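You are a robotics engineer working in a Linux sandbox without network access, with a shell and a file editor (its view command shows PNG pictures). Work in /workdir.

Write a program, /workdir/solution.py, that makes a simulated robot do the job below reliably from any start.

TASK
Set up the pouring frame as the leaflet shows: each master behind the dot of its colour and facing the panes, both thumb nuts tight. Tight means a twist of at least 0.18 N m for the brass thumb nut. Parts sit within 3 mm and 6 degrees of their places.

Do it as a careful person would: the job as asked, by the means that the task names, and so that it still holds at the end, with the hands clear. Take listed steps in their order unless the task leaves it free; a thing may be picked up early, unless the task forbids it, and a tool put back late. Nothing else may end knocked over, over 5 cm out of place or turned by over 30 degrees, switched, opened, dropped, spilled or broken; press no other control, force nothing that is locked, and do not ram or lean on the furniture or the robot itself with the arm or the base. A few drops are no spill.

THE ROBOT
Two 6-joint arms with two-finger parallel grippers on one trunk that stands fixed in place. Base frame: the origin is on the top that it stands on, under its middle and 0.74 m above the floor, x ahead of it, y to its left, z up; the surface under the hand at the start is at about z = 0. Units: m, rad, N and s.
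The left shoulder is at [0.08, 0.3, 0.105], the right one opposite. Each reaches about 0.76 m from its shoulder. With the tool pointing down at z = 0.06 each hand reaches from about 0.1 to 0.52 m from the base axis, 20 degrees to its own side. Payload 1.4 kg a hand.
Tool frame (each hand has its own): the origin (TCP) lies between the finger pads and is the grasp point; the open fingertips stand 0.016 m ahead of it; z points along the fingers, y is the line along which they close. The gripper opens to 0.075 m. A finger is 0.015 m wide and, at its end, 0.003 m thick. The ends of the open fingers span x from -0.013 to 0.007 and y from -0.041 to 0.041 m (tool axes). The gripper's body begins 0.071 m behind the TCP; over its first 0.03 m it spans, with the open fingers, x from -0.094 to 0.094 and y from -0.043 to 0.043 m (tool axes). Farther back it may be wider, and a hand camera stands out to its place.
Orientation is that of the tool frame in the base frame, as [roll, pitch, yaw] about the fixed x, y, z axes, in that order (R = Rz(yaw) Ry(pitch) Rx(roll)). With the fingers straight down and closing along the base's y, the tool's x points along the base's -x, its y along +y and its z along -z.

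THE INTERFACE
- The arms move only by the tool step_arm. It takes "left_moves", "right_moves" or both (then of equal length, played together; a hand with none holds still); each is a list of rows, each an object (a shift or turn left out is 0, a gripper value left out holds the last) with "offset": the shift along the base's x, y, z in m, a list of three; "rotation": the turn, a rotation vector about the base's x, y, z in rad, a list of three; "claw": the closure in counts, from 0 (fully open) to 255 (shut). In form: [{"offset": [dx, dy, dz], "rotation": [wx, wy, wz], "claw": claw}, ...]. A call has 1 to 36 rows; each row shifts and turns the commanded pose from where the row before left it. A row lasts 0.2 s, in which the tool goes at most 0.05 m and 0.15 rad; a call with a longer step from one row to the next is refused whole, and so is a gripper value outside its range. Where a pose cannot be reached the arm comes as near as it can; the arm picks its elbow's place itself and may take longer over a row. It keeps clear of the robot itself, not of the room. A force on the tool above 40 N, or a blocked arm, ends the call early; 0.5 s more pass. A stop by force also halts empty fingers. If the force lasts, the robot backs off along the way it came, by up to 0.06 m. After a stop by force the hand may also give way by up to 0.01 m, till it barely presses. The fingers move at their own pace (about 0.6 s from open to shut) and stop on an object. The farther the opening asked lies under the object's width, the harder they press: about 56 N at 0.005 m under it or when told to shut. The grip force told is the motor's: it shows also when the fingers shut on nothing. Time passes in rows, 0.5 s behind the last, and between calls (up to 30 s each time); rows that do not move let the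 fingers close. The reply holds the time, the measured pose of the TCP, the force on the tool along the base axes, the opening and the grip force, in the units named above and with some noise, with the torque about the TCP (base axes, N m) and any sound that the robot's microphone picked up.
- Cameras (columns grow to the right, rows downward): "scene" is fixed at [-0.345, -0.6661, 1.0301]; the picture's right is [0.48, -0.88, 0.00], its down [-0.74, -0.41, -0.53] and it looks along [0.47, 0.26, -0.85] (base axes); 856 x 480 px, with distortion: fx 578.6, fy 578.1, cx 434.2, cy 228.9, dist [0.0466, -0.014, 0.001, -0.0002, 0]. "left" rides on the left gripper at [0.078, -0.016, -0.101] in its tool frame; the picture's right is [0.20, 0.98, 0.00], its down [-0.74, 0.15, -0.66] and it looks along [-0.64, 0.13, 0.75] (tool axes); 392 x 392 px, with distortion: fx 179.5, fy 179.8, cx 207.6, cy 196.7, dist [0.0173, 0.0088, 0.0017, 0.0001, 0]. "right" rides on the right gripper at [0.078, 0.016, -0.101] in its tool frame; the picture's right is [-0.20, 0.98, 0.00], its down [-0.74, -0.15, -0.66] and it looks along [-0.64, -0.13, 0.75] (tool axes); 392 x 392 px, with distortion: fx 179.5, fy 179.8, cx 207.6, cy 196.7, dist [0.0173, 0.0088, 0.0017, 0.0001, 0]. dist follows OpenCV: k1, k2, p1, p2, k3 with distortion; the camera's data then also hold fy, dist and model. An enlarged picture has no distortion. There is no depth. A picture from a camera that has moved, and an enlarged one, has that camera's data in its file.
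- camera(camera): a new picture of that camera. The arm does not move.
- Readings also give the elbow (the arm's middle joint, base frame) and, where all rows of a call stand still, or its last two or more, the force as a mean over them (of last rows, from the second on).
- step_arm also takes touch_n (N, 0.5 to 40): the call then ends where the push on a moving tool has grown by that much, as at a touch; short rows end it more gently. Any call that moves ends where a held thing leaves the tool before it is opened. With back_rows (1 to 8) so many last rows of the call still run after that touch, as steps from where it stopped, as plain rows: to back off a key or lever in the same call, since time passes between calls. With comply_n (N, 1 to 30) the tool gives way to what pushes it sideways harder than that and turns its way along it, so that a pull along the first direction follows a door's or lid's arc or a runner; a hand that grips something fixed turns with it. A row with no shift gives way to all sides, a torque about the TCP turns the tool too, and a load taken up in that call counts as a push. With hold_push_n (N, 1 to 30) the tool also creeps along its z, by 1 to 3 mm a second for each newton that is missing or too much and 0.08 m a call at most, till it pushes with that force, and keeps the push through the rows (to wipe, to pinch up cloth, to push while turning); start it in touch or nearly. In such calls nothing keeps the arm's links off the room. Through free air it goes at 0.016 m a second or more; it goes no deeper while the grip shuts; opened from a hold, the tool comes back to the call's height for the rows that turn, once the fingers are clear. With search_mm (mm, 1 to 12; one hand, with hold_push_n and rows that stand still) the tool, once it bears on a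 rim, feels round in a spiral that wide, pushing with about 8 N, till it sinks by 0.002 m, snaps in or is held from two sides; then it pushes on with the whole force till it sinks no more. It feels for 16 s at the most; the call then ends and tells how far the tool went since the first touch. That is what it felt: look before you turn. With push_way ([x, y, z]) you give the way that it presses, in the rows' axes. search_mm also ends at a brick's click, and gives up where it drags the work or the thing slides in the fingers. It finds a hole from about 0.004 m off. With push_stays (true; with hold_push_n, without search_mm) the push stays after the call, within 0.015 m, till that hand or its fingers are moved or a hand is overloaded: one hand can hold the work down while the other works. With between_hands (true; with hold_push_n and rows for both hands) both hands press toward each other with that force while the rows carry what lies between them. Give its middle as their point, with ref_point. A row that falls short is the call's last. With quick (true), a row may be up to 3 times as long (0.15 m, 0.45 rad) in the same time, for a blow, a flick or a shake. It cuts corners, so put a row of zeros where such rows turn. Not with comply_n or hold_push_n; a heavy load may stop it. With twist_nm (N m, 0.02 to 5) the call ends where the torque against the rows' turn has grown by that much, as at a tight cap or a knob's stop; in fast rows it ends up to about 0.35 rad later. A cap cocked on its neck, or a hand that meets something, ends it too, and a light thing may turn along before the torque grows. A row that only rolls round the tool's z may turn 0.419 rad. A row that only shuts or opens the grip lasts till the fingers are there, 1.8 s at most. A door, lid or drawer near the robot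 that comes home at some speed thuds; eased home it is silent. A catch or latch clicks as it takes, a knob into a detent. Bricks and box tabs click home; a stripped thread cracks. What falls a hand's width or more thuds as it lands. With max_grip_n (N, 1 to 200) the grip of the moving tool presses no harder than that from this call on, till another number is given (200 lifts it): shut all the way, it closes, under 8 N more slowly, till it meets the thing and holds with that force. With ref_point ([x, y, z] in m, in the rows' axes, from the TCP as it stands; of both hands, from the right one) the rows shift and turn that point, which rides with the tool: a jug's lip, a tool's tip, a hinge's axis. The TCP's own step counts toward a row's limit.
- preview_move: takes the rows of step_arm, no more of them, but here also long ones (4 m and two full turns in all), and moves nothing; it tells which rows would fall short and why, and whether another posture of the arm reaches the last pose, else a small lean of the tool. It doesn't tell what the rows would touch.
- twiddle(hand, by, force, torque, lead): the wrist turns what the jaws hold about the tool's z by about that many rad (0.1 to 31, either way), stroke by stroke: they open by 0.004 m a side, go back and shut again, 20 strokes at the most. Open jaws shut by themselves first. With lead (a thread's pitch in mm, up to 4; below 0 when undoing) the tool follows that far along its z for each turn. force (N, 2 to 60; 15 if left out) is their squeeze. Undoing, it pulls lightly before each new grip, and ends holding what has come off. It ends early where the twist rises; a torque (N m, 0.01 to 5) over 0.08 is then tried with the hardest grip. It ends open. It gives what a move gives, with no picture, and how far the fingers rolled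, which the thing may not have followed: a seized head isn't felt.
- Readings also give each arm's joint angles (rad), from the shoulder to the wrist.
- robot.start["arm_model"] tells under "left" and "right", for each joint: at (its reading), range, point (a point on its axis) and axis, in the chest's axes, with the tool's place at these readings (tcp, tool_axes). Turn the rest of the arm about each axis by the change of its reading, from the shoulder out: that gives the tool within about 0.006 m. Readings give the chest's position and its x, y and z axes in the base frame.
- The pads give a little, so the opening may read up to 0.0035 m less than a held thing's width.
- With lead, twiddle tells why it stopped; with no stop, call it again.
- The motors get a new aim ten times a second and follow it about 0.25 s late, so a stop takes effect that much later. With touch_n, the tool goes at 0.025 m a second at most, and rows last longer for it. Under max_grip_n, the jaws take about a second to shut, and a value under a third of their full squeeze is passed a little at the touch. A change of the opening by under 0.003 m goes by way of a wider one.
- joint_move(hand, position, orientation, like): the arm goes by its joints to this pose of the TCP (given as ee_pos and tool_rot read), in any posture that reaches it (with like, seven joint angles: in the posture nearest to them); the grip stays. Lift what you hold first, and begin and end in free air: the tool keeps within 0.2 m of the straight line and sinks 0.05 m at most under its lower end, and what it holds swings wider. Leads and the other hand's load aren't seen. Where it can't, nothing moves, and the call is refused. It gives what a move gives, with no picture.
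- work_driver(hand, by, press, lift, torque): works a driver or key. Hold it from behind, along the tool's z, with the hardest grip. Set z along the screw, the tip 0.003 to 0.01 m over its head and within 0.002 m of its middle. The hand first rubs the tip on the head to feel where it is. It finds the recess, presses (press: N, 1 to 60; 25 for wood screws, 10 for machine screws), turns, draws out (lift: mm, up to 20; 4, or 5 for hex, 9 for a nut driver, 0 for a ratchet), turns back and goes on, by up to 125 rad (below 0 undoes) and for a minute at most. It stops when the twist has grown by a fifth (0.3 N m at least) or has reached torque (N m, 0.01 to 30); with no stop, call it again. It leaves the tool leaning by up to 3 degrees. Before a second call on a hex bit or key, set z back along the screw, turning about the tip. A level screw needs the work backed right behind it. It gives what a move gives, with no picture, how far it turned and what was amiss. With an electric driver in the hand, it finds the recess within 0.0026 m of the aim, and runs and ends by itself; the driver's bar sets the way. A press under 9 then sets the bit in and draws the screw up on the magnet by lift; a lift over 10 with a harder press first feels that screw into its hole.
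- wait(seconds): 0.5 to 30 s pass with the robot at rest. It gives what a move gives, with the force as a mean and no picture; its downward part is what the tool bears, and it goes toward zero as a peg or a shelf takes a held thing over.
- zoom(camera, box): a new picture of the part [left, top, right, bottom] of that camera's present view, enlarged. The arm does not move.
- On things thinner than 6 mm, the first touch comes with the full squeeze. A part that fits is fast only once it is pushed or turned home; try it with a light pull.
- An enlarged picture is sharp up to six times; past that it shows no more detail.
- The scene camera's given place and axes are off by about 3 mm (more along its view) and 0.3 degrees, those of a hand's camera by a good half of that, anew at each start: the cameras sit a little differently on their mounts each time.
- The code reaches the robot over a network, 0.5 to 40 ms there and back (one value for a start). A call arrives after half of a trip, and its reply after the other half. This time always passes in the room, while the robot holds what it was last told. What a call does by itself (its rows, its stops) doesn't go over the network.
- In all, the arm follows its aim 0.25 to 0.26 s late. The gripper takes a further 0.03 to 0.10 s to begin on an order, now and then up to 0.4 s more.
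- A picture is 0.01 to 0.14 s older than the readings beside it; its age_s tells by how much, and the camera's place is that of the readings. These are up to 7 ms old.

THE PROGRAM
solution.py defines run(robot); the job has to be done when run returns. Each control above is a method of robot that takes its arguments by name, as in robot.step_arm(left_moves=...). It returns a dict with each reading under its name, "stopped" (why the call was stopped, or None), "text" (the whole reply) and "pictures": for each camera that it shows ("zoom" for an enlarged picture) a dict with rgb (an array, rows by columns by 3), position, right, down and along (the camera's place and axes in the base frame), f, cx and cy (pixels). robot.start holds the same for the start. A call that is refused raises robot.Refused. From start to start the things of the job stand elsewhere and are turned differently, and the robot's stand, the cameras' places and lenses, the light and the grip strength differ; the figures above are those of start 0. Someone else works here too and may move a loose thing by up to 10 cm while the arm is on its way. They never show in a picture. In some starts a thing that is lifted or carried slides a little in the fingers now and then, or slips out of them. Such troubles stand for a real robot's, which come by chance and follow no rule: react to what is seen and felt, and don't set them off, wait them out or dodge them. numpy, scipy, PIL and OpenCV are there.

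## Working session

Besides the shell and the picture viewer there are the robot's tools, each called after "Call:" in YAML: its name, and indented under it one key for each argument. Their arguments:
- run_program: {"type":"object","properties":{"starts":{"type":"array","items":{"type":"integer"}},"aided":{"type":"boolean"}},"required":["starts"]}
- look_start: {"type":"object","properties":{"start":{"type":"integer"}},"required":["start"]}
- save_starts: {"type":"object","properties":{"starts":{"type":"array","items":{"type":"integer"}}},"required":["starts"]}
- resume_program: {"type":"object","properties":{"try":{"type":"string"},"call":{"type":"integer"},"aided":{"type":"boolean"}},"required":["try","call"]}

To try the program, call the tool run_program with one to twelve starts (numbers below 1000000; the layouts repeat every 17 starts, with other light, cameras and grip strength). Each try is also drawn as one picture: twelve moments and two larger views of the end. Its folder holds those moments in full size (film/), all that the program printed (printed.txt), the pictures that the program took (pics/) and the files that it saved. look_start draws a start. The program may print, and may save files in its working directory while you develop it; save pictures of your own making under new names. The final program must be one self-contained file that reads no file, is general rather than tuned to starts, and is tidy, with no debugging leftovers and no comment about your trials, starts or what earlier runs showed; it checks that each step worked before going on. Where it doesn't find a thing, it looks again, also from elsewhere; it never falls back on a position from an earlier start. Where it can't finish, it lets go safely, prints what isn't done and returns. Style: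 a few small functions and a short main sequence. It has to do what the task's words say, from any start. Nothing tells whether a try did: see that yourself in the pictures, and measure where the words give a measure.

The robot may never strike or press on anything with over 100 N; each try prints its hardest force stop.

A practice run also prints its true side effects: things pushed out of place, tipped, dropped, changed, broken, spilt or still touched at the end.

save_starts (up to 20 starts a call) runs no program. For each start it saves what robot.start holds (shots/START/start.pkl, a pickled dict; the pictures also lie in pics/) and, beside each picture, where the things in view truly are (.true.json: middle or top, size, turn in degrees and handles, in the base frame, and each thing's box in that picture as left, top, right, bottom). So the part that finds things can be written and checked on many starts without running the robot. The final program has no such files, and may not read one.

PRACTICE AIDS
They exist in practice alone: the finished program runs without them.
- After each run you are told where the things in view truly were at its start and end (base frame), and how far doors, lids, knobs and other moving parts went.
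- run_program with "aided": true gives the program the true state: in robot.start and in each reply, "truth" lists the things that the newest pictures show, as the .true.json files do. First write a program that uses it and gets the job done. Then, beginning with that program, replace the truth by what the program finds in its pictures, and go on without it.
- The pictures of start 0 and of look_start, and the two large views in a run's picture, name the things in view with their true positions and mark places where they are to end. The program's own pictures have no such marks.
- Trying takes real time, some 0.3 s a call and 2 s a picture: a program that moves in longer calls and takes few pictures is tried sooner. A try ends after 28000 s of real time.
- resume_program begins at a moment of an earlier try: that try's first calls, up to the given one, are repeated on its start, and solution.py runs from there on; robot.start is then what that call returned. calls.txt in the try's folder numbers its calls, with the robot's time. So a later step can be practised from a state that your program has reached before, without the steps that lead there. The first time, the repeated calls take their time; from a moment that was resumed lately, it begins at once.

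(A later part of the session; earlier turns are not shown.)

```bash
cd /workdir; cat dev/c_shapes.py dev/d_kin.py dev/e_arm.py
```

```text
CELLS, WALLS, GROOVES, STUDS = (75, 25, -25, -75), (50, 0, -50), (14.4, -14.4), (109, -109)
DOTS, DECK, PILLAR_TOP, PLATE_TOP, THREAD_TOP, STUD_TOP = -31, 16, 86, 96, 101.5, 112
MASTER_HOLES, DIVIDER_SLOTS, PANE_SLOTS = (66, 22, -22, -66), (-55, 0, 55), (-20.8, 20.8)


def frame_shape():
    loops = [ring(7, DECK, DOTS, y) for y in CELLS] + [ring(5.35, DECK, 0, y) for y in CELLS]
    loops += [rect(13.4, 4.4, DECK, 0, y) for y in WALLS]
    half = [(21.7, 118.9), (21.7, 97.2), (18.2, 97.2), (18.2, 105.4), (10.6, 105.4), (10.6, 97.2)]
    lines, covers = [], []
    for s in (1, -1):
        loops += [outline([(x, s * y) for x, y in half + [(-x, y) for x, y in half[::-1]]], 85.8),
                  ring(2, STUD_TOP, 0, s * 109, 12)]
        lines += [box([x], [s * y], (18, 85)) for x in (-21.8, 21.8) for y in (97.1, 119)]
        covers += [box((-21.7, 21.7), (s * 97.2, s * 118.9), (DECK, 85.8)), lathe([(3, 86), (3, 111.5)], 0, s * 109, 8)]
    return Shape([box((-41.7, 41.7), (-127.8, 127.8), (0, 15.7))], loops, lines, covers)


def master_shapes():
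    stem = lathe([(1.5, 0), (2, 0.6), (2, 18)], n=8)
    band = [np.vstack([slab(disc(11.1, 28.7), 4.4), slab(disc(11.55, 28.7), 1.5)]), stem]
    rim, bore = disc(11.3, 28.7), disc(9.7, 28.7)
    thick, inner = (np.interp(p[:, 1], (17.4, 28.7, 40), (2.3, 2.7, 5.6)) for p in (rim, bore))
    signet = [np.vstack([slab(rim, thick), box((-4.2, 4.2), (-4.5, 4.5), [41.2])]), stem]
    stone = [slab(disc(11.1, 28.7), 2), lathe([(2.8, 39.8), (5.15, 45.7), (3.8, 47)], n=8), stem]
    a = np.linspace(-1.4, 2.3, 12)
    lobes = [np.r_[np.c_[6.4 + 6.5 * np.sin(a), 32.3 + 6.5 * np.cos(a)], [(1.1, 18)]] * (s, 1) for s in (1, -1)]
    return {"gold": Shape(band, [face(disc(9.8, 28.7), x) for x in (-4.4, 4.4)]),
            "silver": Shape(signet, [face(bore, inner), face(bore, -inner)]),
            "copper": Shape(stone, [face(disc(9.75, 28.7), x) for x in (-2, 2)]),
            "teal": Shape([stem], lines=[face(lobe, x) for lobe in lobes for x in (-2.95, 2.95)],
                          covers=[slab(np.r_[lobe, [(0, 18)]], 2.95) for lobe in lobes])}


FRAME, MASTERS = frame_shape(), master_shapes()
FORMER = Shape([lathe([(3.3, 0), (4, 0.7), (4, 7)]), lathe([(7.95, 6.9), (7.95, 15.9), (4.85, 22)])], [ring(3.53, 22)])
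NUT = Shape([lathe([(8, 0), (8, 6)]), lathe([(12.9, 5.9), (12.9, 14.9), (12.15, 16)])], [ring(3.3, 16), ring(12.15, 16)])
DIVIDER = Shape([box((-2.75, 2.75), (-11.8, 11.8), (0.2, 79.8))])
PANE = Shape([box((-1.8, 1.8), (-102.8, 102.8), (0.2, 69.8))], clear=True)
PLATE = Shape([box((-21.7, 21.7), (-118.7, 118.7), (0.2, 9.75))],
              [rect(10, 17, 10, 0, y) for y in CELLS] + [ring(3.45, 10, 0, y) for y in STUDS])
MASTER_BOARD = Shape([box((-45.9, 45.9), (-90, 90), (0, 13.9))],
                     [ring(r, 14, x, y) for y in MASTER_HOLES for x, r in ((-24.2, 4.6), (24.2, 3.2))])
DIVIDER_BOARD = Shape([box((-84.9, 84.9), (-27.85, 27.85), (0, 14.9))])
PANE_BOARD = Shape([box((-36.85, 36.85), (-110.9, 110.9), (0, 14.9))])
BOARDS = {"master board": MASTER_BOARD, "divider board": DIVIDER_BOARD, "pane board": PANE_BOARD}

FINGER = Shape(covers=[np.vstack([box((x, 6.2), (0, t), [z]) for x, t, z in rows]) for rows in (
    [(-5.5, 2.6, 15.5), (-29.3, 7.4, -12.1), (-38.4, 11.8, -22.6)],
    [(-38.4, 11.8, -22.6), (-64, 20, -41), (-93, 25, -51), (-93, 28, -62)])])
FINGER_EDGE = np.array([(6.15, 52.71, -30.84), (6.19, 44.89, -12.12), (6.24, 40.06, 14.46), (6.24, 37.5, 14.46),
                        (-6.44, 37.5, 14.18), (-38.41, 38.88, -22.59)]) * MM
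OPEN_FINGERS = Shape(lines=[FINGER_EDGE, FINGER_EDGE * [1, -1, 1]])


# ---------------------------------------------------------------- how each kind of part is handled

PINCH = shift(z=11 * MM)


def grips(width, floor, closing="y", lean=30, places=(0,), cost=0.0):
    """Ways to hold a part across its width, the fingertips down to floor: (tool pose on the part, width, cost)."""
    ways = []
    for a, along in itertools.product(np.arange(-lean, lean + 1, 7.5) * DEG, places):
        spot = shift(along * MM, 0, (floor + 4.5 * np.cos(a) + 6 * abs(np.sin(a))) * MM)
        tool = flat(0, 0, np.pi / 2 if closing == "x" else 0) @ spot @ pose(turn([0, np.pi + a, 0])) @ inv(PINCH)
        ways.append((tool, width * MM, cost + a ** 2 + (along / 80) ** 2))
    return ways


def pane_grips():
    """Grips between the dividers; those that keep the near end out of the hand camera's view cost more."""
    for tool, width, cost in grips(4, 57, "x", 45, (-75, -68, -32, -25, -18, 18, 25, 32, 68, 75)):
        x, _, z = act(inv(tool), PANE.points).T
        yield tool, width, cost + 4 * (x > 74 * MM + 0.09 * (z + 101 * MM)).any()


class Kind:
    """sink: how far it goes into its place; turns: in how many ways it can be turned there."""

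    def __init__(self, shape, sink, turns, ways):
        self.shape, self.sink, self.grips = shape, sink * MM, ways
        self.turns = np.array([flat(0, 0, 2 * np.pi * k / turns) for k in range(turns)])
        self.round, small = turns > 2, shape.points.max() < 0.05
        self.play = spread((1.5, 1.5, 5), 0.7) if small else spread((0.7, 1.5, 0.4), (0.5, 1, 0.5))
        self.slack = spread((0.7, 0.7, 0.5), (0.8, 0.4, 0.8)) if shape.clear else spread((0.7, 2, 0.5), (1.5, 0.4, 1.5))


KINDS = {
    "former": Kind(FORMER, 7, 24, grips(16, 9.3)),
    "gold": Kind(MASTERS["gold"], 9, 2, grips(9, 27, "x", 45) + grips(23, 23, cost=1)),
    "silver": Kind(MASTERS["silver"], 9, 2, grips(11, 28, "x", 45) + grips(23, 23, cost=1)),
    "copper": Kind(MASTERS["copper"], 9, 2, grips(10, 35, "x", 45, cost=1) + grips(22, 23)),
    "teal": Kind(MASTERS["teal"], 9, 2, grips(6, 25, "x", 45) + grips(26, 27, cost=1)),
    "divider": Kind(DIVIDER, 10, 2, grips(6, 62, "x", 45) + grips(24, 64, lean=45, cost=8)),
    "pane": Kind(PANE, 70, 2, list(pane_grips())),
    "plate": Kind(PLATE, 26, 2, grips(44, 1.8, "x", places=(-25, 0, 25))),
    "nut": Kind(NUT, 10.5, 24, grips(26, 4)),
}
COUNTS = {"former": 4, "divider": 3, "pane": 2, "nut": 2}


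# ---------------------------------------------------------------- the arm's geometry, from its own base

BASES = {"left": np.array([0.06, 0.3, 0.0]), "right": np.array([0.06, -0.3, 0.0])}
UPPER_ARM, FOREARM, CRANK, WRIST, SHOULDER_OUT, SHOULDER_UP = 0.264, 0.2522, 0.2405, 0.074, 0.02, 0.105
PALM_TO_TCP = np.array([0.044, 0.0, 0.1661])
LOWEST = np.array([-2.583, -1.536, CRANK + 0.25, -1.536, -1.535, -2.059])
HIGHEST = np.array([2.583, 2.059, 3.054, 1.536, 1.535, 2.059])
MASSES = np.array([1.3, 1.0, 0.45, 0.35, 0.7])


def forward(q):
    """For joint angles (..., 6): the tool's pose, the places of four joints from the shoulder on, and their axes."""
    a = np.moveaxis(np.asarray(q, float), -1, 0)[..., None]
    out = np.concatenate([np.cos(a[0]), np.sin(a[0]), 0 * a[0]], -1)
    across = np.cross(UP, out)
    upper, fore, last = (np.sin(b) * out + np.cos(b) * UP for b in (a[1], a[1] + a[2] - CRANK, a[1] + a[2] + a[3]))
    places = np.cumsum([SHOULDER_OUT * out + SHOULDER_UP * UP, UPPER_ARM * upper, FOREARM * fore, WRIST * last], 0)
    normal = np.cross(across, last)
    z = np.cos(a[4]) * last - np.sin(a[4]) * across
    x = np.cos(a[5]) * normal + np.sin(a[5]) * np.cross(z, normal)
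    R = np.stack([x, np.cross(z, x), z], -1)
    return pose(R, places[3] + R @ PALM_TO_TCP), places, (across, across, across, normal)


def inverse(T):
    """Joint angles for tool poses; a pose out of reach gives a straight elbow."""
    R = T[..., :3, :3]
    palm = T[..., :3, 3] - R @ PALM_TO_TCP
    yaw = np.arctan2(palm[..., 1], palm[..., 0])
    c, s = np.cos(yaw)[..., None], np.sin(yaw)[..., None]
    out, across, up = c * R[..., 0, :] + s * R[..., 1, :], c * R[..., 1, :] - s * R[..., 0, :], R[..., 2, :]
    pitch = np.arctan2(out[..., 2], up[..., 2]) % (2 * np.pi)
    normal = np.cos(pitch)[..., None] * out - np.sin(pitch)[..., None] * up
    r = np.hypot(palm[..., 0], palm[..., 1]) - WRIST * np.sin(pitch) - SHOULDER_OUT
    h = palm[..., 2] - WRIST * np.cos(pitch) - SHOULDER_UP
    bend = np.arccos(np.clip((r * r + h * h - UPPER_ARM ** 2 - FOREARM ** 2) / (2 * UPPER_ARM * FOREARM), -1, 1))
    lift = np.arctan2(r, h) - np.arctan2(FOREARM * np.sin(bend), UPPER_ARM + FOREARM * np.cos(bend))
    return np.stack([yaw, lift, bend + CRANK, pitch - lift - bend - CRANK, -np.arcsin(np.clip(across[..., 2], -1, 1)),
                     np.arctan2(-normal[..., 1], normal[..., 0])], -1)


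def leeway(q):
    """How far the joints are from their nearest limit."""
    return np.minimum(q - LOWEST, HIGHEST - q).min(-1)


def gravity_torques(q):
    T, places, axes = forward(q)
    centres = [*(places[:-1] + places[1:]) / 2, places[3], T[..., :3, 3] + T[..., :3, :3] @ (-0.039, 0, -0.096)]
    levers = [sum(m * (c - place) for m, c in zip(MASSES[k:], centres[k:])) for k, place in enumerate(places)]
    return np.stack([9.81 * (np.cross(UP, lever) * axis).sum(-1) for lever, axis in zip(levers, axes)], -1)


class Calibration:
    """Where the tool truly is at given readings: joint offsets, flex under gravity, and a tilt and shift of the base."""

    USUAL = np.r_[np.zeros(6), np.array([0.05, 0.05, 0.3, 0.8, 0, -0.5]) * DEG, np.zeros(9)]
    SIZES = np.r_[np.array([3, 1, 1.5, 3, 2, 2, 0.03, 0.1, 0.2, 0.4, 0.3, 0.5]) * DEG, np.array([20, 20, 8]) * MM,
                  np.full(3, 0.2 * DEG), np.full(3, 0.5 * MM)]

    def __init__(self, base):
        self.base, self.sightings = base, []
        self.adopt(np.zeros(len(self.SIZES)))

    def adopt(self, x):
        self.x, e = x, self.USUAL + x * self.SIZES
        self.offsets, self.flex = e[:6], e[6:10]
        self.stand, self.hand = pose(turn([*e[10:12], 0]), self.base + e[12:15]), nudge(np.eye(4), e[15:])

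    def bend(self, q):
        return self.offsets + (self.flex * gravity_torques(q)) @ np.eye(6)[1:5]

    def tool(self, q):
        return self.stand @ forward(q + self.bend(q))[0] @ self.hand

    def joints(self, T):
        q = inverse(inv(self.stand) @ T @ inv(self.hand))
        return q - self.bend(q - self.bend(q))

    def learn(self, q, T, doubt):
        """Takes in that the tool was seen at T, with that covariance, while the joints read q."""
        self.sightings.append((q, T, np.linalg.cholesky(inv(doubt + spread(0.15, 0.7))).T))
        self.refit()

    def refit(self):
        qs, Ts, weights = (np.array(column) for column in zip(*self.sightings))

        def misses(x):
            self.adopt(x)
            return np.r_[(weights @ offset(Ts, self.tool(qs))[..., None]).ravel(), x]

        self.adopt(least_squares(misses, self.x, loss="soft_l1", f_scale=2, max_nfev=8).x)


# ---------------------------------------------------------------- cameras and arms

MOUNTS = {"left": pose(turn([-0.59938, -0.48795, 1.30454]), (0.07772, -0.016, -0.10148)),
          "right": pose(turn([-0.51501, -0.63291, 1.69051]), (0.07733, 0.01608, -0.1011))}
FULLY_OPEN = 0.075


class Camera:
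    """The fixed camera."""

    doubt = spread(0.3, 3)

    def __init__(self, robot, name):
        self.robot, self.name, self.wide = robot, name, View(robot.start["pictures"][name])

    @property
    def pose(self):
        return self.wide.T

    @property
    def eye(self):
        return self.pose

    def screens(self):
        return []

    def view(self, points=None, margin=0.0):
        """A new picture, enlarged round the points (base frame); None where they are out of sight."""
        size = np.array(self.wide.rgb.shape[1::-1])
        low, high = np.zeros(2), size
        if points is not None:
            points = act(inv(self.eye), points)
            uv, scale = self.wide.pixels(points), self.wide.f / np.median(norm(points, axis=1))
            low, high = np.maximum(uv.min(0) - margin * scale, 0), np.minimum(uv.max(0) + margin * scale, size)
            if (high - low).min() < 4:
                return None
            half = np.minimum(np.maximum(high - low, size * max(1 / 6, scale * MM / 4)), size) / 2
            middle = np.clip((low + high) / 2, half, size - half)
            low, high = middle - half, middle + half
        reply = self.robot.zoom(camera=self.name, box=[int(round(v)) for v in (*low, *high)])
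        return View(reply["pictures"]["zoom"])


class Arm(Camera):
    """One arm with its hand camera. Its pose is the tool's true pose, as far as that is known."""

    def __init__(self, robot, name):
        super().__init__(robot, name)
        self.truth, self.mount, self.load = Calibration(BASES[name]), MOUNTS[name], None
        self.note(robot.start)
        self.aim, self.fell_short = self.read, False

    @property
    def pose(self):
        return self.truth.tool(self.q)

    @property
    def eye(self):
        return self.pose @ self.mount

    @property
    def doubt(self):
        count = len(self.truth.sightings)
        return spread(4, 15) if count == 0 else spread(1.5, 8) if count < 4 else spread(0.4, 3)

    def screens(self):
        return [(FINGER, self.pose @ np.diag([1, s, 1, 1]) @ shift(y=self.width / 2)) for s in (1, -1)]

    def note(self, reply):
        turned = Rotation.from_euler("xyz", reply[self.name + "_tool_rot"]).as_matrix()
        self.read = pose(turned, reply[self.name + "_ee_pos"] - BASES[self.name])
        self.q, self.width, self.reply = inverse(self.read), reply[self.name + "_gripper_width"], reply

    def send(self, rows, **options):
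        """Plays the rows; False where a call ended early."""
        for k in range(0, len(rows), 36):
            try:
                self.note(self.robot.step_arm(**{self.name + "_moves": rows[k:k + 36]}, **options))
            except self.robot.Refused as refusal:
                self.aim = self.read
                raise Trouble("a move was refused (%s)" % refusal)
            self.fell_short = any("out of reach" in key for key in self.reply)
            if self.reply["stopped"] or self.fell_short:
                self.aim = self.read
                break
        if self.load and self.width < 1.5 * MM:
            raise Trouble("the %s slipped out of the fingers" % self.load.name)
        return not (self.reply["stopped"] or self.fell_short)

    def follow(self, path, pace=0.04, trust=1.0, **options):
        """Goes through the joint angles, in straight lines; trust is the share of the last miss to make up for."""
        poses = [nudge(self.aim, trust * offset(self.aim, self.read)), *forward(np.atleast_2d(path))[0]]
        steps = offset(np.array(poses[:-1]), np.array(poses[1:]))
        lengths = np.maximum(norm(steps[:, :3], axis=1) / (2.6 * pace), norm(steps[:, 3:], axis=1) / pace) + 1e-6
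        ends = np.r_[0, np.cumsum(lengths)]
        t = np.linspace(0, 1, int(ends[-1] * 1.25) + 2)
        marks = np.interp(t - 0.25 * np.sin(2 * np.pi * t) / (2 * np.pi), ends / ends[-1], np.arange(len(ends)))
        legs = np.minimum(marks.astype(int), len(steps) - 1)
        stops = [nudge(poses[k], (m - k) * steps[k]) for m, k in zip(marks, legs)]
        self.aim = stops[-1]
        return self.send([{"offset": (B - A)[:3, 3].tolist(), "rotation": turn_vector(B[:3, :3] @ A[:3, :3].T).tolist()}
                          for A, B in zip(stops, stops[1:])], **options)

    def glide(self, T, pace=0.02, trust=0.6, **options):
        return self.follow(self.truth.joints(T), pace, trust, **options)

    def settle(self, T, tolerance=1 * MM):
        """Goes straight to T and corrects until the tool is there."""
        for _ in range(6):
            self.glide(T, trust=0.6 if norm(offset(self.aim, self.read)[3:]) < 3 * MM else 1.0)
            miss = offset(T, self.pose)
            if norm(miss[3:]) < tolerance and norm(miss[:3]) < tolerance * 8:
                break
        return norm(miss[3:]) < tolerance + 2 * MM

    def set_jaws(self, width):
        self.send([{"claw": int(round(255 * np.clip(1 - width / FULLY_OPEN, 0, 1)))}])

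    def shut_on(self, width):
        """Shuts the fingers; tells whether they hold something of that width."""
        self.set_jaws(0)
        return max(width - 5 * MM, 1.5 * MM) < self.width < width + 3 * MM
```

```bash
cd /workdir; cat dev/f_sight.py dev/g_plan.py
```

```text
# ---------------------------------------------------------------- looking

class Thing:
    """Its seat is its last measured pose on its holder (a thing, an arm, or None for the table), its anchor the
    seat that it should have, and met how well it matched when it was found."""

    def __init__(self, name, shape):
        self.name, self.shape, self.met = name, shape, 0.0
        self.holder = self.seat = self.anchor = None

    @property
    def ground(self):
        return np.eye(4) if self.holder is None else self.holder.pose

    @property
    def pose(self):
        return self.ground @ self.seat

    def put(self, seat, holder=None):
        self.holder, self.seat, self.anchor = holder, seat, seat

    def forget(self):
        self.holder, self.seat, self.met = None, None, 0.0

    def seen_at(self, T):
        self.seat = inv(self.ground) @ T


class Part(Thing):
    def __init__(self, name):
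        super().__init__(name, KINDS[name].shape)
        self.kind, self.origin, self.tight = KINDS[name], None, False


class Place(Thing):
    """A seat for a part; sink is how far the part goes in there."""

    def __init__(self, holder, seat, sink):
        super().__init__("place", None)
        self.put(seat, holder)
        self.sink = sink


def seen_from(A, B, doubt):
    """A covariance of the pose A as one of the pose B, where both are one body."""
    J = adjoint(inv(B) @ A)
    return J @ doubt @ J.T


def match(camera, shape, guess, doubt, reach=0.0, screens=(), turns=(np.zeros(3),), views=None):
    """Fits a shape near a guessed pose in a new picture: (pose, information, share of its edges met)."""
    eye = camera.eye
    views = [v for v in views or [camera.view(act(guess, shape.points), reach + 4 * MM)] if v]
    if not views:
        return guess, np.zeros((6, 6)), 0.0
    for view in views:
        view.screens = [(s, inv(eye) @ T, 1 * MM) for s, T in camera.screens() + list(screens)]
    C = expected = inv(eye) @ guess
    if reach:
        middle = shift(*shape.middle)
        C = slide_into_place(views[0], shape, [C @ middle @ pose(turn(t)) @ inv(middle) for t in turns], reach, doubt)
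    C, info, met = fit_edges(views, shape, C, expected, doubt)
    return eye @ C, info, met


def find_mount(arm, views):
    """Finds how the camera sits on the hand from the outline of the open fingers."""
    C, doubt = inv(MOUNTS[arm.name]), seen_from(MOUNTS[arm.name], np.eye(4), spread(0.15, 1.7))
    C, _, met = fit_edges(views, OPEN_FINGERS, slide_into_place(views[0], OPEN_FINGERS, [C], 5 * MM, doubt), C, doubt)
    if met > 0.5:
        arm.mount = inv(C)
    return met


def is_sighted(room, arm, thing):
    """Measures the frame or a board from this hand. As they lie flat and stay put, that also teaches the arm its errors."""
    astray = spread((0, 0, 0.15), (1, 1, 0)) if thing is room.frame else spread((0, 0, 1.5), (6, 6, 0))
    doubt = seen_from(arm.pose, thing.anchor, arm.doubt) + astray
    sizes = np.sqrt(np.diag(doubt))
    turns = [UP * a * sizes[2] for a in ((0,) if sizes[2] < DEG else (-1.5, -0.75, 0, 0.75, 1.5))]
    T, info, met = match(arm, thing.shape, thing.anchor, doubt, 2.5 * sizes[3:].max(), room.screens(thing), turns)
    if met > 0.55:
        C = inv(arm.eye) @ T
        tool = thing.anchor @ inv(C) @ inv(arm.mount)
        arm.truth.learn(arm.q, tool, seen_from(thing.anchor, tool, inv(info + inv(spread(20, 100))) + astray))
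        thing.seen_at(arm.eye @ C)
    return met > 0.55


def sight(room, arm, thing):
    if not is_sighted(room, arm, thing):
        thing.met = 0.0
        raise Trouble("the %s is not where it was seen" % thing.name)


def is_seen(room, arm, part, reach):
    """Measures a part where it should stand; False where it is not seen there."""
    if part.holder and not is_sighted(room, arm, part.holder):
        return False
    guess = part.ground @ part.anchor
    loose = seen_from(shift(*guess[:3, 3]), guess, spread((0.7, 0.7, 3), (reach / MM, reach / MM, 1.5)))
    T, _, met = match(arm, part.shape, guess, *((part.kind.play, 0) if part.holder else (loose, reach)), room.screens(part))
    if met > 0.5:
        part.seen_at(T)
        part.anchor = part.anchor if part.holder else level(T)
    return met > 0.5


def locate(room, arm, part, reach):
    """Measures a part that is to be picked. On a board, the board tells its place and the grip tells if it is there."""
    if part.holder:
        sight(room, arm, part.holder)
        part.seat = part.anchor
    elif not is_seen(room, arm, part, reach):
        part.met = 0.0
        raise Trouble("the %s is not where it was seen" % part.name)


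def locate_load(room, arm):
    """Measures how the part sits between the fingers; where it fits poorly, searches for how it has slid."""
    part = arm.load
    guess, pinch = arm.pose @ part.anchor, arm.pose @ PINCH
    views = [arm.view(act(guess, part.shape.points), 8 * MM)]
    T, _, met = match(arm, part.shape, guess, seen_from(pinch, guess, part.kind.slack), 0, room.screens(part), views=views)
    if met < 0.7:
        doubt = seen_from(pinch, guess, spread((0.7, 6, 0.5), (5, 0.4, 5)))
        swings = [inv(guess)[:3, :3] @ pinch[:3, 1] * a * DEG for a in (0, -4, 4, -8, 8, -13, 13)]
        slid, _, better = match(arm, part.shape, guess, doubt, 10 * MM, room.screens(part), swings, views)
        if better > max(met + 0.12, 0.6):
            T, met, part.anchor = slid, better, inv(arm.pose) @ slid
    if met > 0.45:
        part.seen_at(T)


def height_error(room, arm, part):
    """How far a part on the frame is seen above where it should be."""
    guess = part.ground @ part.anchor
    T, _, met = match(arm, part.shape, guess, spread(1, (0.5, 0.5, 3)), 6 * MM, room.screens(part))
    return (T - guess)[2, 3] if met > 0.5 else np.inf


# ---------------------------------------------------------------- keeping clear, choosing grips and routes

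def padded(points, pad):
    return np.c_[points, np.broadcast_to(pad, len(points))]


def hand_points():
    """Points on one finger and on the rest of the hand, each with the room it needs."""
    finger = np.vstack([FINGER.blocks[0].skin(4 * MM), FINGER.blocks[1].skin(11 * MM)])
    body = [box((-94, 6), (-43, 43), (-62, -90)), np.r_[box([6], (-25, 25), (-78, -90)), box([94], (-28, 28), (-94, -120))]]
    return (padded(finger, np.clip(-0.06 * finger[:, 2], 0, None)),
            np.vstack([padded(Block(b).skin(16 * MM), 7 * MM) for b in body]
                      + [padded(box([-44], [0], (-110, -140)), 42 * MM)]))


FINGER_POINTS, BODY_POINTS = hand_points()
TABLE = box((-900, 900), (-1500, 1500), (-900, 0))
POLE = [box((-200, 65), (-75, 75), (0, 80)), box((-200, 30), (-110, 110), (80, 200)),
        box((-300, -20), (-200, 200), (200, 600))]
ARM_BASE, PARKED_ARM = box((-55, 55), (-55, 55), (0, 140)), box((-65, 250), (-65, 65), (0, 340))
PARKED = {"left": np.array([1.9, -0.3, 1.8, 1.2, 0, 0]), "right": np.array([-1.9, -0.3, 1.8, 1.2, 0, 0])}
CARRYING = np.array([(-0.1, 1.45, 1.2), (-0.4, 1.6, 1.3), (0.0, 1.2, 1.2), (-0.6, 1.6, 1.35)])


def box_gaps(points, pads, boxes):
    """For sets of points (N, P, 3): the least distance from each set to each box (pose, corners), up to 4 cm."""
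    gaps = np.full((len(points), len(boxes)), 0.04)
    low, high = (points - pads[:, None]).min(1), (points + pads[:, None]).max(1)
    points = np.moveaxis(points, 2, 0).astype(np.float32)
    for k, (T, corners) in enumerate(boxes):
        extent = act(T, corners)
        near = ((low < extent.max(0) + 0.04) & (high > extent.min(0) - 0.04)).all(1)
        if near.any():
            B = inv(T @ shift(*(corners.min(0) + corners.max(0)) / 2)).astype(np.float32)
            out = np.abs(np.tensordot(B[:3, :3], points[:, near], 1) + B[:3, 3, None, None])
            out -= np.ptp(corners, axis=0)[:, None, None] / 2
            gaps[near, k] = np.minimum((out.max(0) - pads).min(1), 0.04)
    return gaps


class Room:
    """The things found so far, and what else the arms must keep clear of."""

    def __init__(self, robot):
        self.scene, self.arms = Camera(robot, "scene"), [Arm(robot, name) for name in BASES]
        self.frame = Thing("frame", FRAME)
        self.things = [self.frame] + [Thing(name, shape) for name, shape in BOARDS.items()]
        self.things += [Part(name) for name in KINDS for _ in range(COUNTS.get(name, 1))]
        self.back, self.dots = 0.44, []

    def named(self, name):
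        return [t for t in self.things if t.name == name]

    def covered(self, T, sure):
        """Whether that place belongs to a thing that is known for sure."""
        return any((np.abs(act(inv(t.pose), T[:3, 3]))[:2] < t.shape.points.max(0)[:2] + 5 * MM).all()
                   for t in self.others() if t.met >= sure and t.name != "plate")

    def others(self, *left_out):
        return [t for t in self.things if t.seat is not None and t not in left_out]

    def screens(self, thing, T=None):
        """The shapes and poses of the known things that may hide this one, were it at T."""
        return [(t.shape, T @ t.seat if t.holder is thing and T is not None else t.pose)
                for t in self.others(thing) if t.holder or t.met >= SURE]

    def nearest_arm(self, point):
        return min(self.arms, key=lambda arm: norm(point - BASES[arm.name]))

    def gaps(self, arm, q, width, load=None, left_out=None):
        """For joint angles (N, 6): the arm's distances to all things, and how far it reaches behind the work."""
        jaws = [(FINGER_POINTS + (0, width / 2, 0, 0)) * (1, s, 1, 1) for s in (1, -1)]
        cloud = np.vstack(jaws + [BODY_POINTS] + ([] if load is None else [padded(act(load.seat, load.shape.skin), 0)]))
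        joints = act(arm.truth.stand, forward(q)[1])
        points = np.concatenate([act(arm.truth.tool(q), cloud[:, :3]), np.swapaxes(joints[1:], 0, 1)], 1)
        pads = np.r_[cloud[:, 3], 0.055, 0.05, 0.045]
        boxes = [(np.eye(4), corners) for corners in [TABLE] + POLE]
        for other in self.arms:
            yaw, lift = PARKED[other.name][:2]
            shoulder = flat(0, 0, yaw) @ pose(turn([0, lift, 0]), (SHOULDER_OUT, 0, SHOULDER_UP))
            boxes += [(other.truth.stand, ARM_BASE)] + [(other.truth.stand @ shoulder, PARKED_ARM)] * (other is not arm)
        boxes += [(t.pose, corners) for t in self.others(arm.load, left_out) for corners in t.shape.boxes]
        upper, hand = (joints[1] - joints[0])[:, None], points[:, :-3:7] - joints[0][:, None]
        along = np.clip((hand * upper).sum(2, keepdims=True) / UPPER_ARM ** 2, 0, 1)
        own = (norm(hand - along * upper, axis=2) - pads[:-3:7]).min(1) - 0.045
        behind = (points[..., 0] + pads - 0.25 * points[..., 2]).max(1) - self.back
        return np.c_[box_gaps(points, pads, boxes), own], behind

    def costs(self, arm, poses, rise, width, part):
        """How awkward it is to stand at each tool pose and to rise from there; infinite where it can't be done."""
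        q = arm.truth.joints(poses.reshape(-1, 4, 4))
        spare = np.minimum(leeway(q), leeway(arm.truth.joints(shift(z=rise) @ poses.reshape(-1, 4, 4)))) - 0.05
        cost, ok = np.full(len(q), np.inf), spare > 0
        if ok.any():
            gaps, behind = self.gaps(arm, q[ok], width, left_out=part)
            low = act(arm.truth.tool(q[ok]), BODY_POINTS[:, :3])[..., 2].min(1)
            cost[ok] = (np.where(gaps > 0.3 * MM, 8 * np.exp(-gaps / (2.5 * MM)), np.inf).sum(1)
                        + 3 * np.exp(-spare[ok] / 0.07) + np.logaddexp(0, behind / (8 * MM))
                        + np.logaddexp(0, (0.05 - low) / (10 * MM)))
        return cost.reshape(poses.shape[:-2])

    def clear_above(self, arm, T, least, width):
        """Joint angles straight above T, at least that high, where the hand and its load are well clear."""
        heights = least + np.arange(12) * 0.01
        q = arm.truth.joints(shift(z=heights) @ T)
        gaps = self.gaps(arm, q, width, arm.load)[0].min(1)
        merit = np.minimum(gaps, 0.025) - 0.05 * heights
        return q[np.where(np.minimum.accumulate(leeway(q)) > 0.05, merit, -1 - heights).argmax()]

    def way(self, arm, corners):
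        """A way through these joint angles: (its cost, its corners, its points, their distances to all things)."""
        path = np.vstack([np.linspace(a, b, int(norm((b - a) * (2, 2, 2, 1, 1, 1)) / 0.07) + 2)[1:]
                          for a, b in zip(corners, corners[1:])])
        gaps, behind = self.gaps(arm, path, arm.width, arm.load)
        risk = 10 * np.exp(-gaps.min(1) / (5 * MM)) + 0.3 * np.logaddexp(0, behind / (8 * MM))
        return risk.sum() + 0.02 * len(path), corners, path, gaps.min(1)

    def route(self, arm, goal):
        """A clear way to the goal, lifted towards a carrying posture as needed, and the pace for each of its points."""
        ends, rng = np.array([arm.q, goal]), np.random.default_rng(0)
        best = self.way(arm, ends[[0, 0, 1, 1]])
        for share, posture in itertools.product((0.3, 0.6, 1), CARRYING) if best[3].min() < 0.03 else ():
            lifted = ends + share * (np.c_[ends[:, 0], [posture] * 2, (0, 0), ends[:, 5]] - ends)
            best = min(best, self.way(arm, [arm.q, *lifted, goal]), key=lambda way: way[0])
        for _ in range(60):
            if best[3].min() > min(0.02, best[3][0] - 2 * MM, best[3][-1] - 2 * MM):
                break
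            varied = np.clip(best[1][1:3] + rng.normal(0, 0.2, (2, 6)) * (rng.random((2, 6)) < 0.4), LOWEST + 0.1, HIGHEST - 0.1)
            best = min(best, self.way(arm, [arm.q, *varied, goal]), key=lambda way: way[0])
        if best[3].min() < min(0, best[3][0] - 1 * MM):
            raise Trouble("no clear way for the %s arm" % arm.name)
        return best[2], np.clip(best[3], 0.008, 0.04)
```

```bash
cd /workdir; cat dev/h_hands.py dev/i_find.py
```

```text
# ---------------------------------------------------------------- picking and placing

RAISED = np.array([0, -0.1, 1.45, 1.2, 0, 0])
JAW_ROOM, LET_GO = 14 * MM, 8 * MM
HOPS = [(0, 0), (0, 0), (0, 2), (0, -2), (1.3, 0), (-1.3, 0), (0, 4), (0, -4)]


def wake(arm):
    """Lifts the hand away from the table and parks it; on the way, measures how its camera sits."""
    arm.glide(shift(z=0.05) @ arm.pose)
    views = []
    for goal in (RAISED, PARKED[arm.name]):
        arm.follow(np.linspace(arm.q, goal, 30)[1:])
        views.append(arm.view(act(arm.pose, OPEN_FINGERS.points), 8 * MM))
    find_mount(arm, views)


def move(room, arm, goal):
    """Goes through free air to the joint angles."""
    for _ in range(3):
        if arm.follow(*room.route(arm, goal)):
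            return
        if arm.reply["stopped"] and not arm.fell_short:
            break
        if norm(offset(arm.read, forward(goal)[0])[3:]) < 0.02:
            return
    raise Trouble("the %s arm was stopped on its way" % arm.name)


def park(room, arms):
    for arm in arms:
        if np.abs(arm.q - PARKED[arm.name]).max() > 0.15:
            move(room, arm, PARKED[arm.name])


def travel(room, arm, goal):
    park(room, [other for other in room.arms if other is not arm])
    move(room, arm, goal)


def grip_costs(room, part, T, rise, spare):
    """For each arm and each grip of a part at T, what its best turn costs."""
    tools, widths, _ = (np.array(column) for column in zip(*part.kind.grips))
    costs = np.zeros((len(room.arms), len(tools)))
    for (k, arm), width in itertools.product(enumerate(room.arms), set(widths)):
        poses = T @ part.kind.turns[:, None] @ tools[widths == width]
        costs[k, widths == width] = room.costs(arm, poses, rise, width + spare, part).min(0)
    return costs + [grip[2] / 2 for grip in part.kind.grips]


def take_costs(room, part, T):
    return grip_costs(room, part, T, 0.025, JAW_ROOM)


def give_costs(room, part, place):
    return grip_costs(room, part, place.pose, place.sink + 0.008, LET_GO)


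def best_turn(room, arm, part, T, tool, rise, width):
    costs = room.costs(arm, T @ part.kind.turns @ tool, rise, width, part)
    if not np.isfinite(costs.min()):
        raise Trouble("there is no room for the hand at the %s" % part.name)
    return part.kind.turns[costs.argmin()]


def pick(room, arm, part, grip):
    tool, width, _ = grip
    opening = width + JAW_ROOM
    tool = best_turn(room, arm, part, part.pose, tool, 0.025, opening) @ tool
    over = act(part.pose, part.shape.points)[:, 2].max() - act(part.pose @ tool, (0, 0, 16 * MM))[2] + 8 * MM
    arm.set_jaws(opening)
    travel(room, arm, room.clear_above(arm, part.pose @ tool, over + 0.025, opening))
    for reach in (20 * MM, 5 * MM):
        locate(room, arm, part, reach)
        arm.settle(shift(z=over) @ part.pose @ tool)
    arrived = arm.settle(part.pose @ tool)
    slide = offset(arm.pose @ PINCH, part.pose @ tool @ PINCH) * (0, 1, 0, 1, 0, 1)
    if not (arrived and arm.shut_on(width)):
        part.met = 0.0
        let_go(arm, opening)
        raise Trouble("the fingers missed the %s" % part.name)
    arm.load, part.origin = part, Place(part.holder, part.anchor, 11 * MM if part.holder else 0.0)
    part.put(nudge(PINCH, slide) @ inv(tool @ PINCH), arm)
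    arm.glide(shift(z=16 * MM) @ arm.pose, pace=0.006)
    arm.follow(room.clear_above(arm, arm.pose, 0.01, arm.width), pace=0.02)
    locate_load(room, arm)


def lower(arm, goal, enough):
    """Pushes the load gently down to its goal, wriggling and rocking where it catches; False if it stays too high."""
    held = inv(arm.load.seat)
    wriggle, left = 0, (arm.pose - goal @ held)[2, 3]
    while wriggle < 4:
        before, lead = left, shift(z=max(left - (9 + wriggle) * MM, -4 * MM)) @ goal
        circle = [nudge(lead, wriggle * np.array([np.cos(a) * DEG * 0.8, 0, 0, np.cos(a) * 1.5 * MM, np.sin(a) * 1.5 * MM, 0]))
                  for a in np.arange(9 if wriggle else 0) * np.pi / 4]
        arm.follow(arm.truth.joints(np.array(circle + [lead]) @ held), pace=0.003, trust=0.0)
        left = (arm.pose - goal @ held)[2, 3]
        wriggle = 0 if before - left > 2 * MM else wriggle + 1
        if wriggle and left < enough:
            return True
    return False


def put_in(room, arm, place):
    """Takes the load to the place and seats it; where it catches on the rim, tries a little to the side."""
    part = arm.load
    turned = best_turn(room, arm, part, place.pose, inv(part.seat), place.sink + 0.008, arm.width + LET_GO)
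    travel(room, arm, room.clear_above(arm, place.pose @ turned @ inv(part.seat), place.sink + 0.02, arm.width))
    for x, y in HOPS:
        aim = turned @ shift(x * MM, y * MM)
        for height in (9 * MM, 3 * MM + 0.03 * place.sink):
            if place.holder:
                sight(room, arm, place.holder)
            locate_load(room, arm)
            arm.settle(shift(z=place.sink + height) @ place.pose @ aim @ inv(part.seat), 0.7 * MM)
        if lower(arm, place.pose @ aim, np.clip(0.3 * place.sink, 2.5 * MM, 6 * MM) if place.holder else 5 * MM):
            part.put(place.seat @ turned, place.holder)
            return let_go(arm, arm.width + 2 * MM + LET_GO)
        arm.glide(shift(z=place.sink + 10 * MM) @ place.pose @ aim @ inv(part.seat), pace=0.006, trust=0.0)
    raise Trouble("the %s does not go in" % part.name)


def let_go(arm, opening):
    arm.load = None
    arm.set_jaws(opening)
    arm.glide(shift(z=30 * MM) @ arm.pose, pace=0.008, trust=0.0)


# ---------------------------------------------------------------- turning the nuts

TWIST, PROOF_TWIST = 0.22, 0.28


def widest_stroke(room, nut):
    """The arm and the tool poses on the nut that make the best clockwise stroke."""
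    strokes, turns = [], nut.kind.turns[::-1]
    for arm, (tool, width, cost) in itertools.product(room.arms, nut.kind.grips):
        costs = room.costs(arm, nut.pose @ turns @ tool, 0.02, width + JAW_ROOM, nut)
        for first, count in itertools.product(range(len(turns)), range(4, 14)):
            steps = np.arange(first, first + count) % len(turns)
            strokes.append((count / (1 + 0.3 * costs[steps].max() + 3 * cost), arm, turns[steps] @ tool))
    merit, arm, tools = max(strokes, key=lambda stroke: stroke[0])
    if merit == 0:
        raise Trouble("there is no room to turn the nut")
    return arm, tools


def stroke(arm, nut, tools, pace, twist):
    """Grips, turns under a light push, opens and swings back; gives how far it turned if the twist ended it, else None."""
    arm.settle(nut.pose @ tools[0], 1.5 * MM)
    if not arm.shut_on(nut.kind.grips[0][1]):
        let_go(arm, nut.kind.grips[0][1] + JAW_ROOM)
        raise Trouble("the fingers missed the nut")
    arm.follow(arm.truth.joints(shift(z=-4 * MM) @ nut.pose @ tools[1:]), pace, trust=0.0, twist_nm=twist)
    resisted = "torque" in (arm.reply["stopped"] or "")
    angles = norm(offset(nut.pose @ tools, arm.pose)[:, :3], axis=1)
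    arm.set_jaws(nut.kind.grips[0][1] + JAW_ROOM)
    arm.follow(arm.truth.joints(nut.pose @ tools[angles.argmin()::-1]), trust=0.0)
    return angles[0] if resisted else None


def tighten(room, nut):
    """Turns the nut down till a slow stroke meets the proof twist almost at once, and the nut is seen on the plate."""
    nut.put(shift(0, nut.anchor[1, 3], (PLATE_TOP + 1.5) * MM), room.frame)
    arm, tools = widest_stroke(room, nut)
    arm.set_jaws(nut.kind.grips[0][1] + JAW_ROOM)
    travel(room, arm, room.clear_above(arm, nut.pose @ tools[0], 0.035, arm.width))
    sight(room, arm, room.frame)
    arm.settle(shift(z=20 * MM) @ nut.pose @ tools[0])
    ended = None
    for _ in range(400 // len(tools)):
        proving = ended is not None
        sight(room, arm, room.frame)
        ended = stroke(arm, nut, tools, *((0.012, PROOF_TWIST) if proving else (0.04, TWIST)))
        if proving and ended is not None and ended < 30 * DEG:
            nut.tight = height_error(room, arm, nut) < 1 * MM
            break
    let_go(arm, arm.width)
    if not nut.tight:
        raise Trouble("the nut does not come tight on the plate")


# ---------------------------------------------------------------- finding things

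CELL = 3 * MM
GROUND = np.mgrid[-0.03:0.64:CELL, -0.88:0.58:CELL, 0:1].transpose(1, 2, 3, 0)[:, :, 0]
MIDDLE = np.array([0.24, 0.0, 0.0])
SURVEY = [np.array([x, y, 0]) for y in (-0.02, -0.3, -0.58, 0.24, 0.48) for x in (0.42, 0.17)]
TABLE_TINT, WOOD, BLUE, GREY = (0, 0, -0.2), (0.32, -0.16, 0.15), (-0.46, 0.62, -0.7), (0.14, 0.15, -0.25)
SLAB_TINTS = {"frame": GREY, "plate": BLUE, "master board": WOOD, "divider board": WOOD, "pane board": WOOD}
DOT_TINTS = {"silver": (0.16, 0.11, 0.5), "gold": (0.33, -0.6, 0.15), "copper": (0.63, -0.32, 0), "teal": (-0.65, 0.07, 0)}
MASTER_TINTS = {"silver": (0.17, 0.03, 0), "gold": (0.36, -0.93, 0), "copper": (0.74, -0.57, 0), "teal": (-0.6, 0.03, 0)}
SURE, LIKELY = 0.8, 0.5


def tints(rgb):
    """Red and blue against green, and lightness, as logarithms."""
    red, green, blue = np.moveaxis(np.log(rgb.astype(np.float32) + 8), -1, 0)
    return np.stack([red - green, blue - green, (red + green + blue) / 3], -1)


def table_tints(view, eye):
    """The picture's tints, with the green table's as zero."""
    tint = tints(view.rgb)
    uv = view.pixels(act(inv(eye), GROUND))
    seen = view.read(tint, uv)[view.inside(uv)]
    green = seen[(seen[:, 0] < -0.03) & (seen[:, 0] + seen[:, 1] < -0.17) & (seen[:, 2] > 4.2)]
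    return tint - (np.median(green, 0) if len(green) > 500 else np.float32([-0.13, -0.13, 5]))


def from_above(view, eye, tint, colours, z):
    """A map of where the colours show at that height."""
    uv = view.pixels(act(inv(eye), GROUND + UP * z))
    alike = np.max([np.exp(-0.5 * (((tint - colour) / (0.12, 0.12, 0.6)) ** 2).sum(-1)) for colour in colours], 0)
    return view.read(np.minimum(2 * alike, 1).astype(np.float32), uv) * view.inside(uv)


def slab_guesses(view, eye, tint, thing):
    """Places where a rectangle of the thing's size and colour shows; for the frame, with its row of dots."""
    half = thing.shape.solids[0].points.max(0)
    slab = from_above(view, eye, tint, [SLAB_TINTS[thing.name]], half[2])
    dots = from_above(view, eye, tint, [DOT_TINTS[name] for name in ("gold", "copper", "teal")], half[2])
    table = from_above(view, eye, tint, [TABLE_TINT], 0)
    patch, yaws, scores = np.mgrid[-48:49, -48:49].transpose(1, 2, 0) * CELL, np.arange(-90, 90, 4) * DEG, []
    for yaw in yaws:
        local = np.abs(patch @ turn(UP * yaw)[:2, :2])
        beyond = (local - half[:2]).max(-1)
        inner, rim = beyond < 0, (beyond > 3 * MM) & (beyond < 15 * MM)
        scores.append(cv2.filter2D(slab, -1, inner / inner.sum() - rim / rim.sum(), borderType=cv2.BORDER_CONSTANT))
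        scores[-1] *= cv2.filter2D(table, -1, rim / rim.sum()) > 0.55
        if thing.name == "frame":
            spots = np.hypot(local[..., 0] + DOTS * MM, np.abs(local[..., 1] - 50 * MM) - 25 * MM) < 5 * MM
            scores[-1] *= np.minimum(cv2.filter2D(dots, -1, 8 * spots / spots.sum()), 1.5)
    best = np.max(scores, 0)
    peaks = np.argwhere((best == cv2.dilate(best, np.ones((21, 21)))) & (best > 0.25))
    return [flat(*GROUND[i, j, :2], yaws[np.argmax([s[i, j] for s in scores])])
            for i, j in sorted(peaks, key=lambda ij: -best[tuple(ij)])[:3]]


def brass_guesses(view, eye, tint):
    """Places where a small brass thing shows."""
    brass = (tint[..., 1] < -0.4) & (tint[..., 0] > 0.05) & (tint[..., 0] < -0.9 * tint[..., 1])
    _, _, stats, centres = cv2.connectedComponentsWithStats(cv2.dilate(brass.astype(np.uint8), np.ones((3, 3))))
    rays = view.rays(centres[1:]) @ eye[:3, :3].T
    table = from_above(view, eye, tint, [TABLE_TINT], 0)
    depths = (10 * MM - eye[2, 3]) / np.minimum(rays[:, 2], -0.01)
    sizes = np.sqrt(stats[1:, 4]) * depths / view.f
    return [flat(*p[:2]) for p, size in zip(eye[:3, 3] + rays * depths[:, None], sizes)
            if 8 * MM < size < 50 * MM and table[norm(GROUND - p, axis=2) < 40 * MM].sum() > 150]


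def share_in_view(view, shape, C):
    """The share of a shape that is in the picture and not behind anything."""
    points = act(C, shape.skin)
    seen = view.inside(view.pixels(points))
    for other, D, grow in view.screens:
        for block in other.blocks:
            seen &= ~block.hides(act(inv(D), points), inv(D)[:3, 3], grow)
    return seen.mean()


def recognise(room, camera, guess, things):
    """Enlarges a guessed place, tries each thing there, and keeps the best match where it betters what is known."""
    view = camera.view(act(guess, things[-1].shape.points), 20 * MM)
    if view is None:
        return
    doubt = spread((0.5, 0.5, 4), (8, 8, 1)) + seen_from(camera.pose, guess, camera.doubt) / 2
    tries = []
    for thing in things:
        slab = thing.name in SLAB_TINTS
        for start in [guess, guess @ flat(0, 0, np.pi)][:1 + (thing.name in ("frame", "master board"))]:
            turns = [UP * a * DEG for a in ((-5, -2.5, 0, 2.5, 5) if slab else (0,))]
            T, _, met = match(camera, thing.shape, start, doubt, 15 * MM, room.screens(thing, start), turns, [view])
            tries.append((met * min(1, 1.25 * share_in_view(view, thing.shape, inv(camera.eye) @ T)), thing.name, level(T)))
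    met, name, T = max(tries, key=lambda t: t[0])
    rivals = room.named(name)
    rivals = [t for t in rivals if t.holder is None]
    same = [t for t in rivals if t.seat is not None and norm(t.pose[:2, 3] - T[:2, 3]) < 15 * MM]
    if not rivals:
        return
    thing = min(same or rivals, key=lambda t: t.met)
    if name in ("divider board", "pane board") and thing.seat is not None and T[:3, 0] @ thing.pose[:3, 0] < 0:
        T = T @ flat(0, 0, np.pi)
    clashes = [t for t in room.others(thing) if name in BOARDS and t.name in BOARDS and norm((t.pose - T)[:2, 3]) < 0.055]
    if met > max(thing.met, LIKELY, *(t.met for t in clashes)):
        for other in clashes:
            other.forget()
        thing.put(T)
        thing.met = met


def scan(room, camera, wanted):
    """Searches one wide picture for the wanted things that are not yet sure."""
    view, eye = camera.view(), camera.eye
    tint = table_tints(view, eye)
    for thing in [t for t in wanted if t.name in SLAB_TINTS and t.met < SURE]:
        for guess in [g for g in slab_guesses(view, eye, tint, thing) if not room.covered(g, 0.9)]:
            recognise(room, camera, guess, [thing])
    for guess in brass_guesses(view, eye, tint):
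        if any(t.met < SURE and t.name in ("former", "nut") for t in wanted) and not room.covered(guess, SURE):
            recognise(room, camera, guess, [room.named("former")[0], room.named("nut")[0]])


def lookouts(room, arm, point):
    """Joint angles, well clear of everything, at which the hand camera looks down on the point; the best first."""
    bearing = np.arctan2(*(point - BASES[arm.name])[1::-1])
    q = np.random.default_rng(0).uniform([bearing - 1, -0.9, 1, 0.6, -0.9, -1.8], [bearing + 1, 0.8, 2.2, 1.35, 0.9, 1.8], (8000, 6))
    T = arm.truth.tool(q)
    eye = T @ arm.mount
    seen, ray = act(inv(eye), point[None])[:, 0], point - eye[:, :3, 3]
    far = norm(ray, axis=1)
    cost = 4 * (1 - seen @ unit((0, -0.3, 1)) / far) + 3 * (1 + ray[:, 2] / far) + 20 * (far - 0.36) ** 2
    order = [k for k in cost.argsort() if T[k, 2, 3] > 0.17 and leeway(q[k]) > 0.15][:200]
    gaps, behind = room.gaps(arm, q[order], FULLY_OPEN)
    return q[order][(gaps.min(1) > 0.03) & (behind < -0.02)]


def find(room, wanted, near=None):
    """Looks for things from one place after another, the nearest first, till all are sure."""
    spots = SURVEY if near is None else sorted(SURVEY + [near * (1, 1, 0)], key=lambda p: norm(p - near))
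    for rank, spot in itertools.product((0, 25), spots):
        if all(t.met >= (LIKELY if rank else SURE) for t in wanted):
            break
        arm = room.nearest_arm(spot)
        for q in lookouts(room, arm, spot)[rank:rank + 1]:
            travel(room, arm, q)
            scan(room, arm, wanted)
        if rank:
            scan(room, room.scene, wanted)


def look_again(room):
    """Finds anew the things on the table that are in doubt; forgets the parts that are not found."""
    for thing in [t for t in room.things if t.holder is None and t.met < LIKELY]:
        find(room, [thing], None if thing.seat is None else thing.pose[:3, 3])
        if thing.met < LIKELY and isinstance(thing, Part):
            thing.forget()


def calibrate(room, arm):
    """Sights the frame in several postures, as unlike as can be."""
    frame, taken = room.frame, [lookouts(room, arm, room.frame.anchor[:3, 3])[0]]
    while len(arm.truth.sightings) < 6 and len(taken) < 12:
        travel(room, arm, taken[-1])
        if not arm.truth.sightings:
            anchor, frame.met = frame.anchor, 0.0
            scan(room, arm, [frame])
            if frame.met:
                arm.truth.learn(arm.q, anchor @ inv(frame.pose) @ arm.pose, spread(4, 25))
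            frame.put(anchor)
        is_sighted(room, arm, frame)
        choices = lookouts(room, arm, frame.anchor[:3, 3])[:80]
        taken.append(choices[norm((choices[:, None] - taken) * (2, 2, 2, 2, 1.5, 0.7), axis=2).min(1).argmax()])
    frame.met = 1.0


def recentre(room):
    """Corrects the frame's place so that, measured from it, the arms stand where they are known to."""
    left, right = (arm.truth.stand[:3, 3] for arm in room.arms)
    change = shift(BASES["left"][0]) @ inv(flat(*(left + right)[:2] / 2, np.arctan2(*(left - right)[:2] * (-1, 1))))
    room.frame.put(change @ room.frame.anchor)
    for arm in room.arms:
        arm.truth.sightings = [(q, change @ T, weight) for q, T, weight in arm.truth.sightings]
        arm.truth.refit()


def colours_on(room, thing, patches, colours):
    """Which of the four colours each of four patches of points on the thing has."""
    arm = room.nearest_arm(thing.pose[:3, 3])
    for q in lookouts(room, arm, thing.pose[:3, 3])[:60:10]:
        travel(room, arm, q)
        if is_sighted(room, arm, thing):
            view = arm.view(act(thing.pose, thing.shape.points), 30 * MM)
            uv = view.pixels(act(inv(arm.eye) @ thing.pose, patches))
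            seen = np.median(view.read(table_tints(view, arm.eye), uv), 1)
            unlike = norm((seen[:, None] - list(colours.values())) * (1, 0.6, 0.1), axis=2)
            order = linear_sum_assignment(unlike)[1]
            if unlike[range(4), order].max() < 0.3:
                return [list(colours)[k] for k in order]
    raise Trouble("the colours on the %s are not clear" % thing.name)


def survey(room):
    """Finds all things, and the colours of the frame's dots and of the masters."""
    scan(room, room.scene, [room.frame])
    find(room, [room.frame])
    if room.frame.seat is None:
        raise Trouble("the frame is not found")
    for arm in room.arms[::-1]:
        calibrate(room, arm)
    recentre(room)
    room.dots = colours_on(room, room.frame, np.array([ring(3, DECK, DOTS, y) for y in CELLS]), DOT_TINTS)
    find(room, [t for t in room.things if t.name in SLAB_TINTS or t.name in ("former", "nut")])
    for board in BOARDS:
        if room.named(board)[0].seat is None:
            raise Trouble("the %s is not found" % board)
    room.back = max(act(t.pose, t.shape.points)[:, 0].max() for t in room.others() if t.name in SLAB_TINTS) + 0.02
    for name, slots, z in (("divider", DIVIDER_SLOTS, 4), ("pane", PANE_SLOTS, 5)):
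        for part, x in zip(room.named(name), slots):
            part.put(shift(x * MM, 0, z * MM), room.named(name + " board")[0])
    board, seats = room.named("master board")[0], [shift(24.2 * MM, y * MM, 5 * MM) for y in MASTER_HOLES]
    hoops = np.array([act(seat, slab(disc(10.4, 28.7), 0.7)) for seat in seats])
    for name, seat in zip(colours_on(room, board, hoops, MASTER_TINTS), seats):
        room.named(name)[0].put(seat, board)
```

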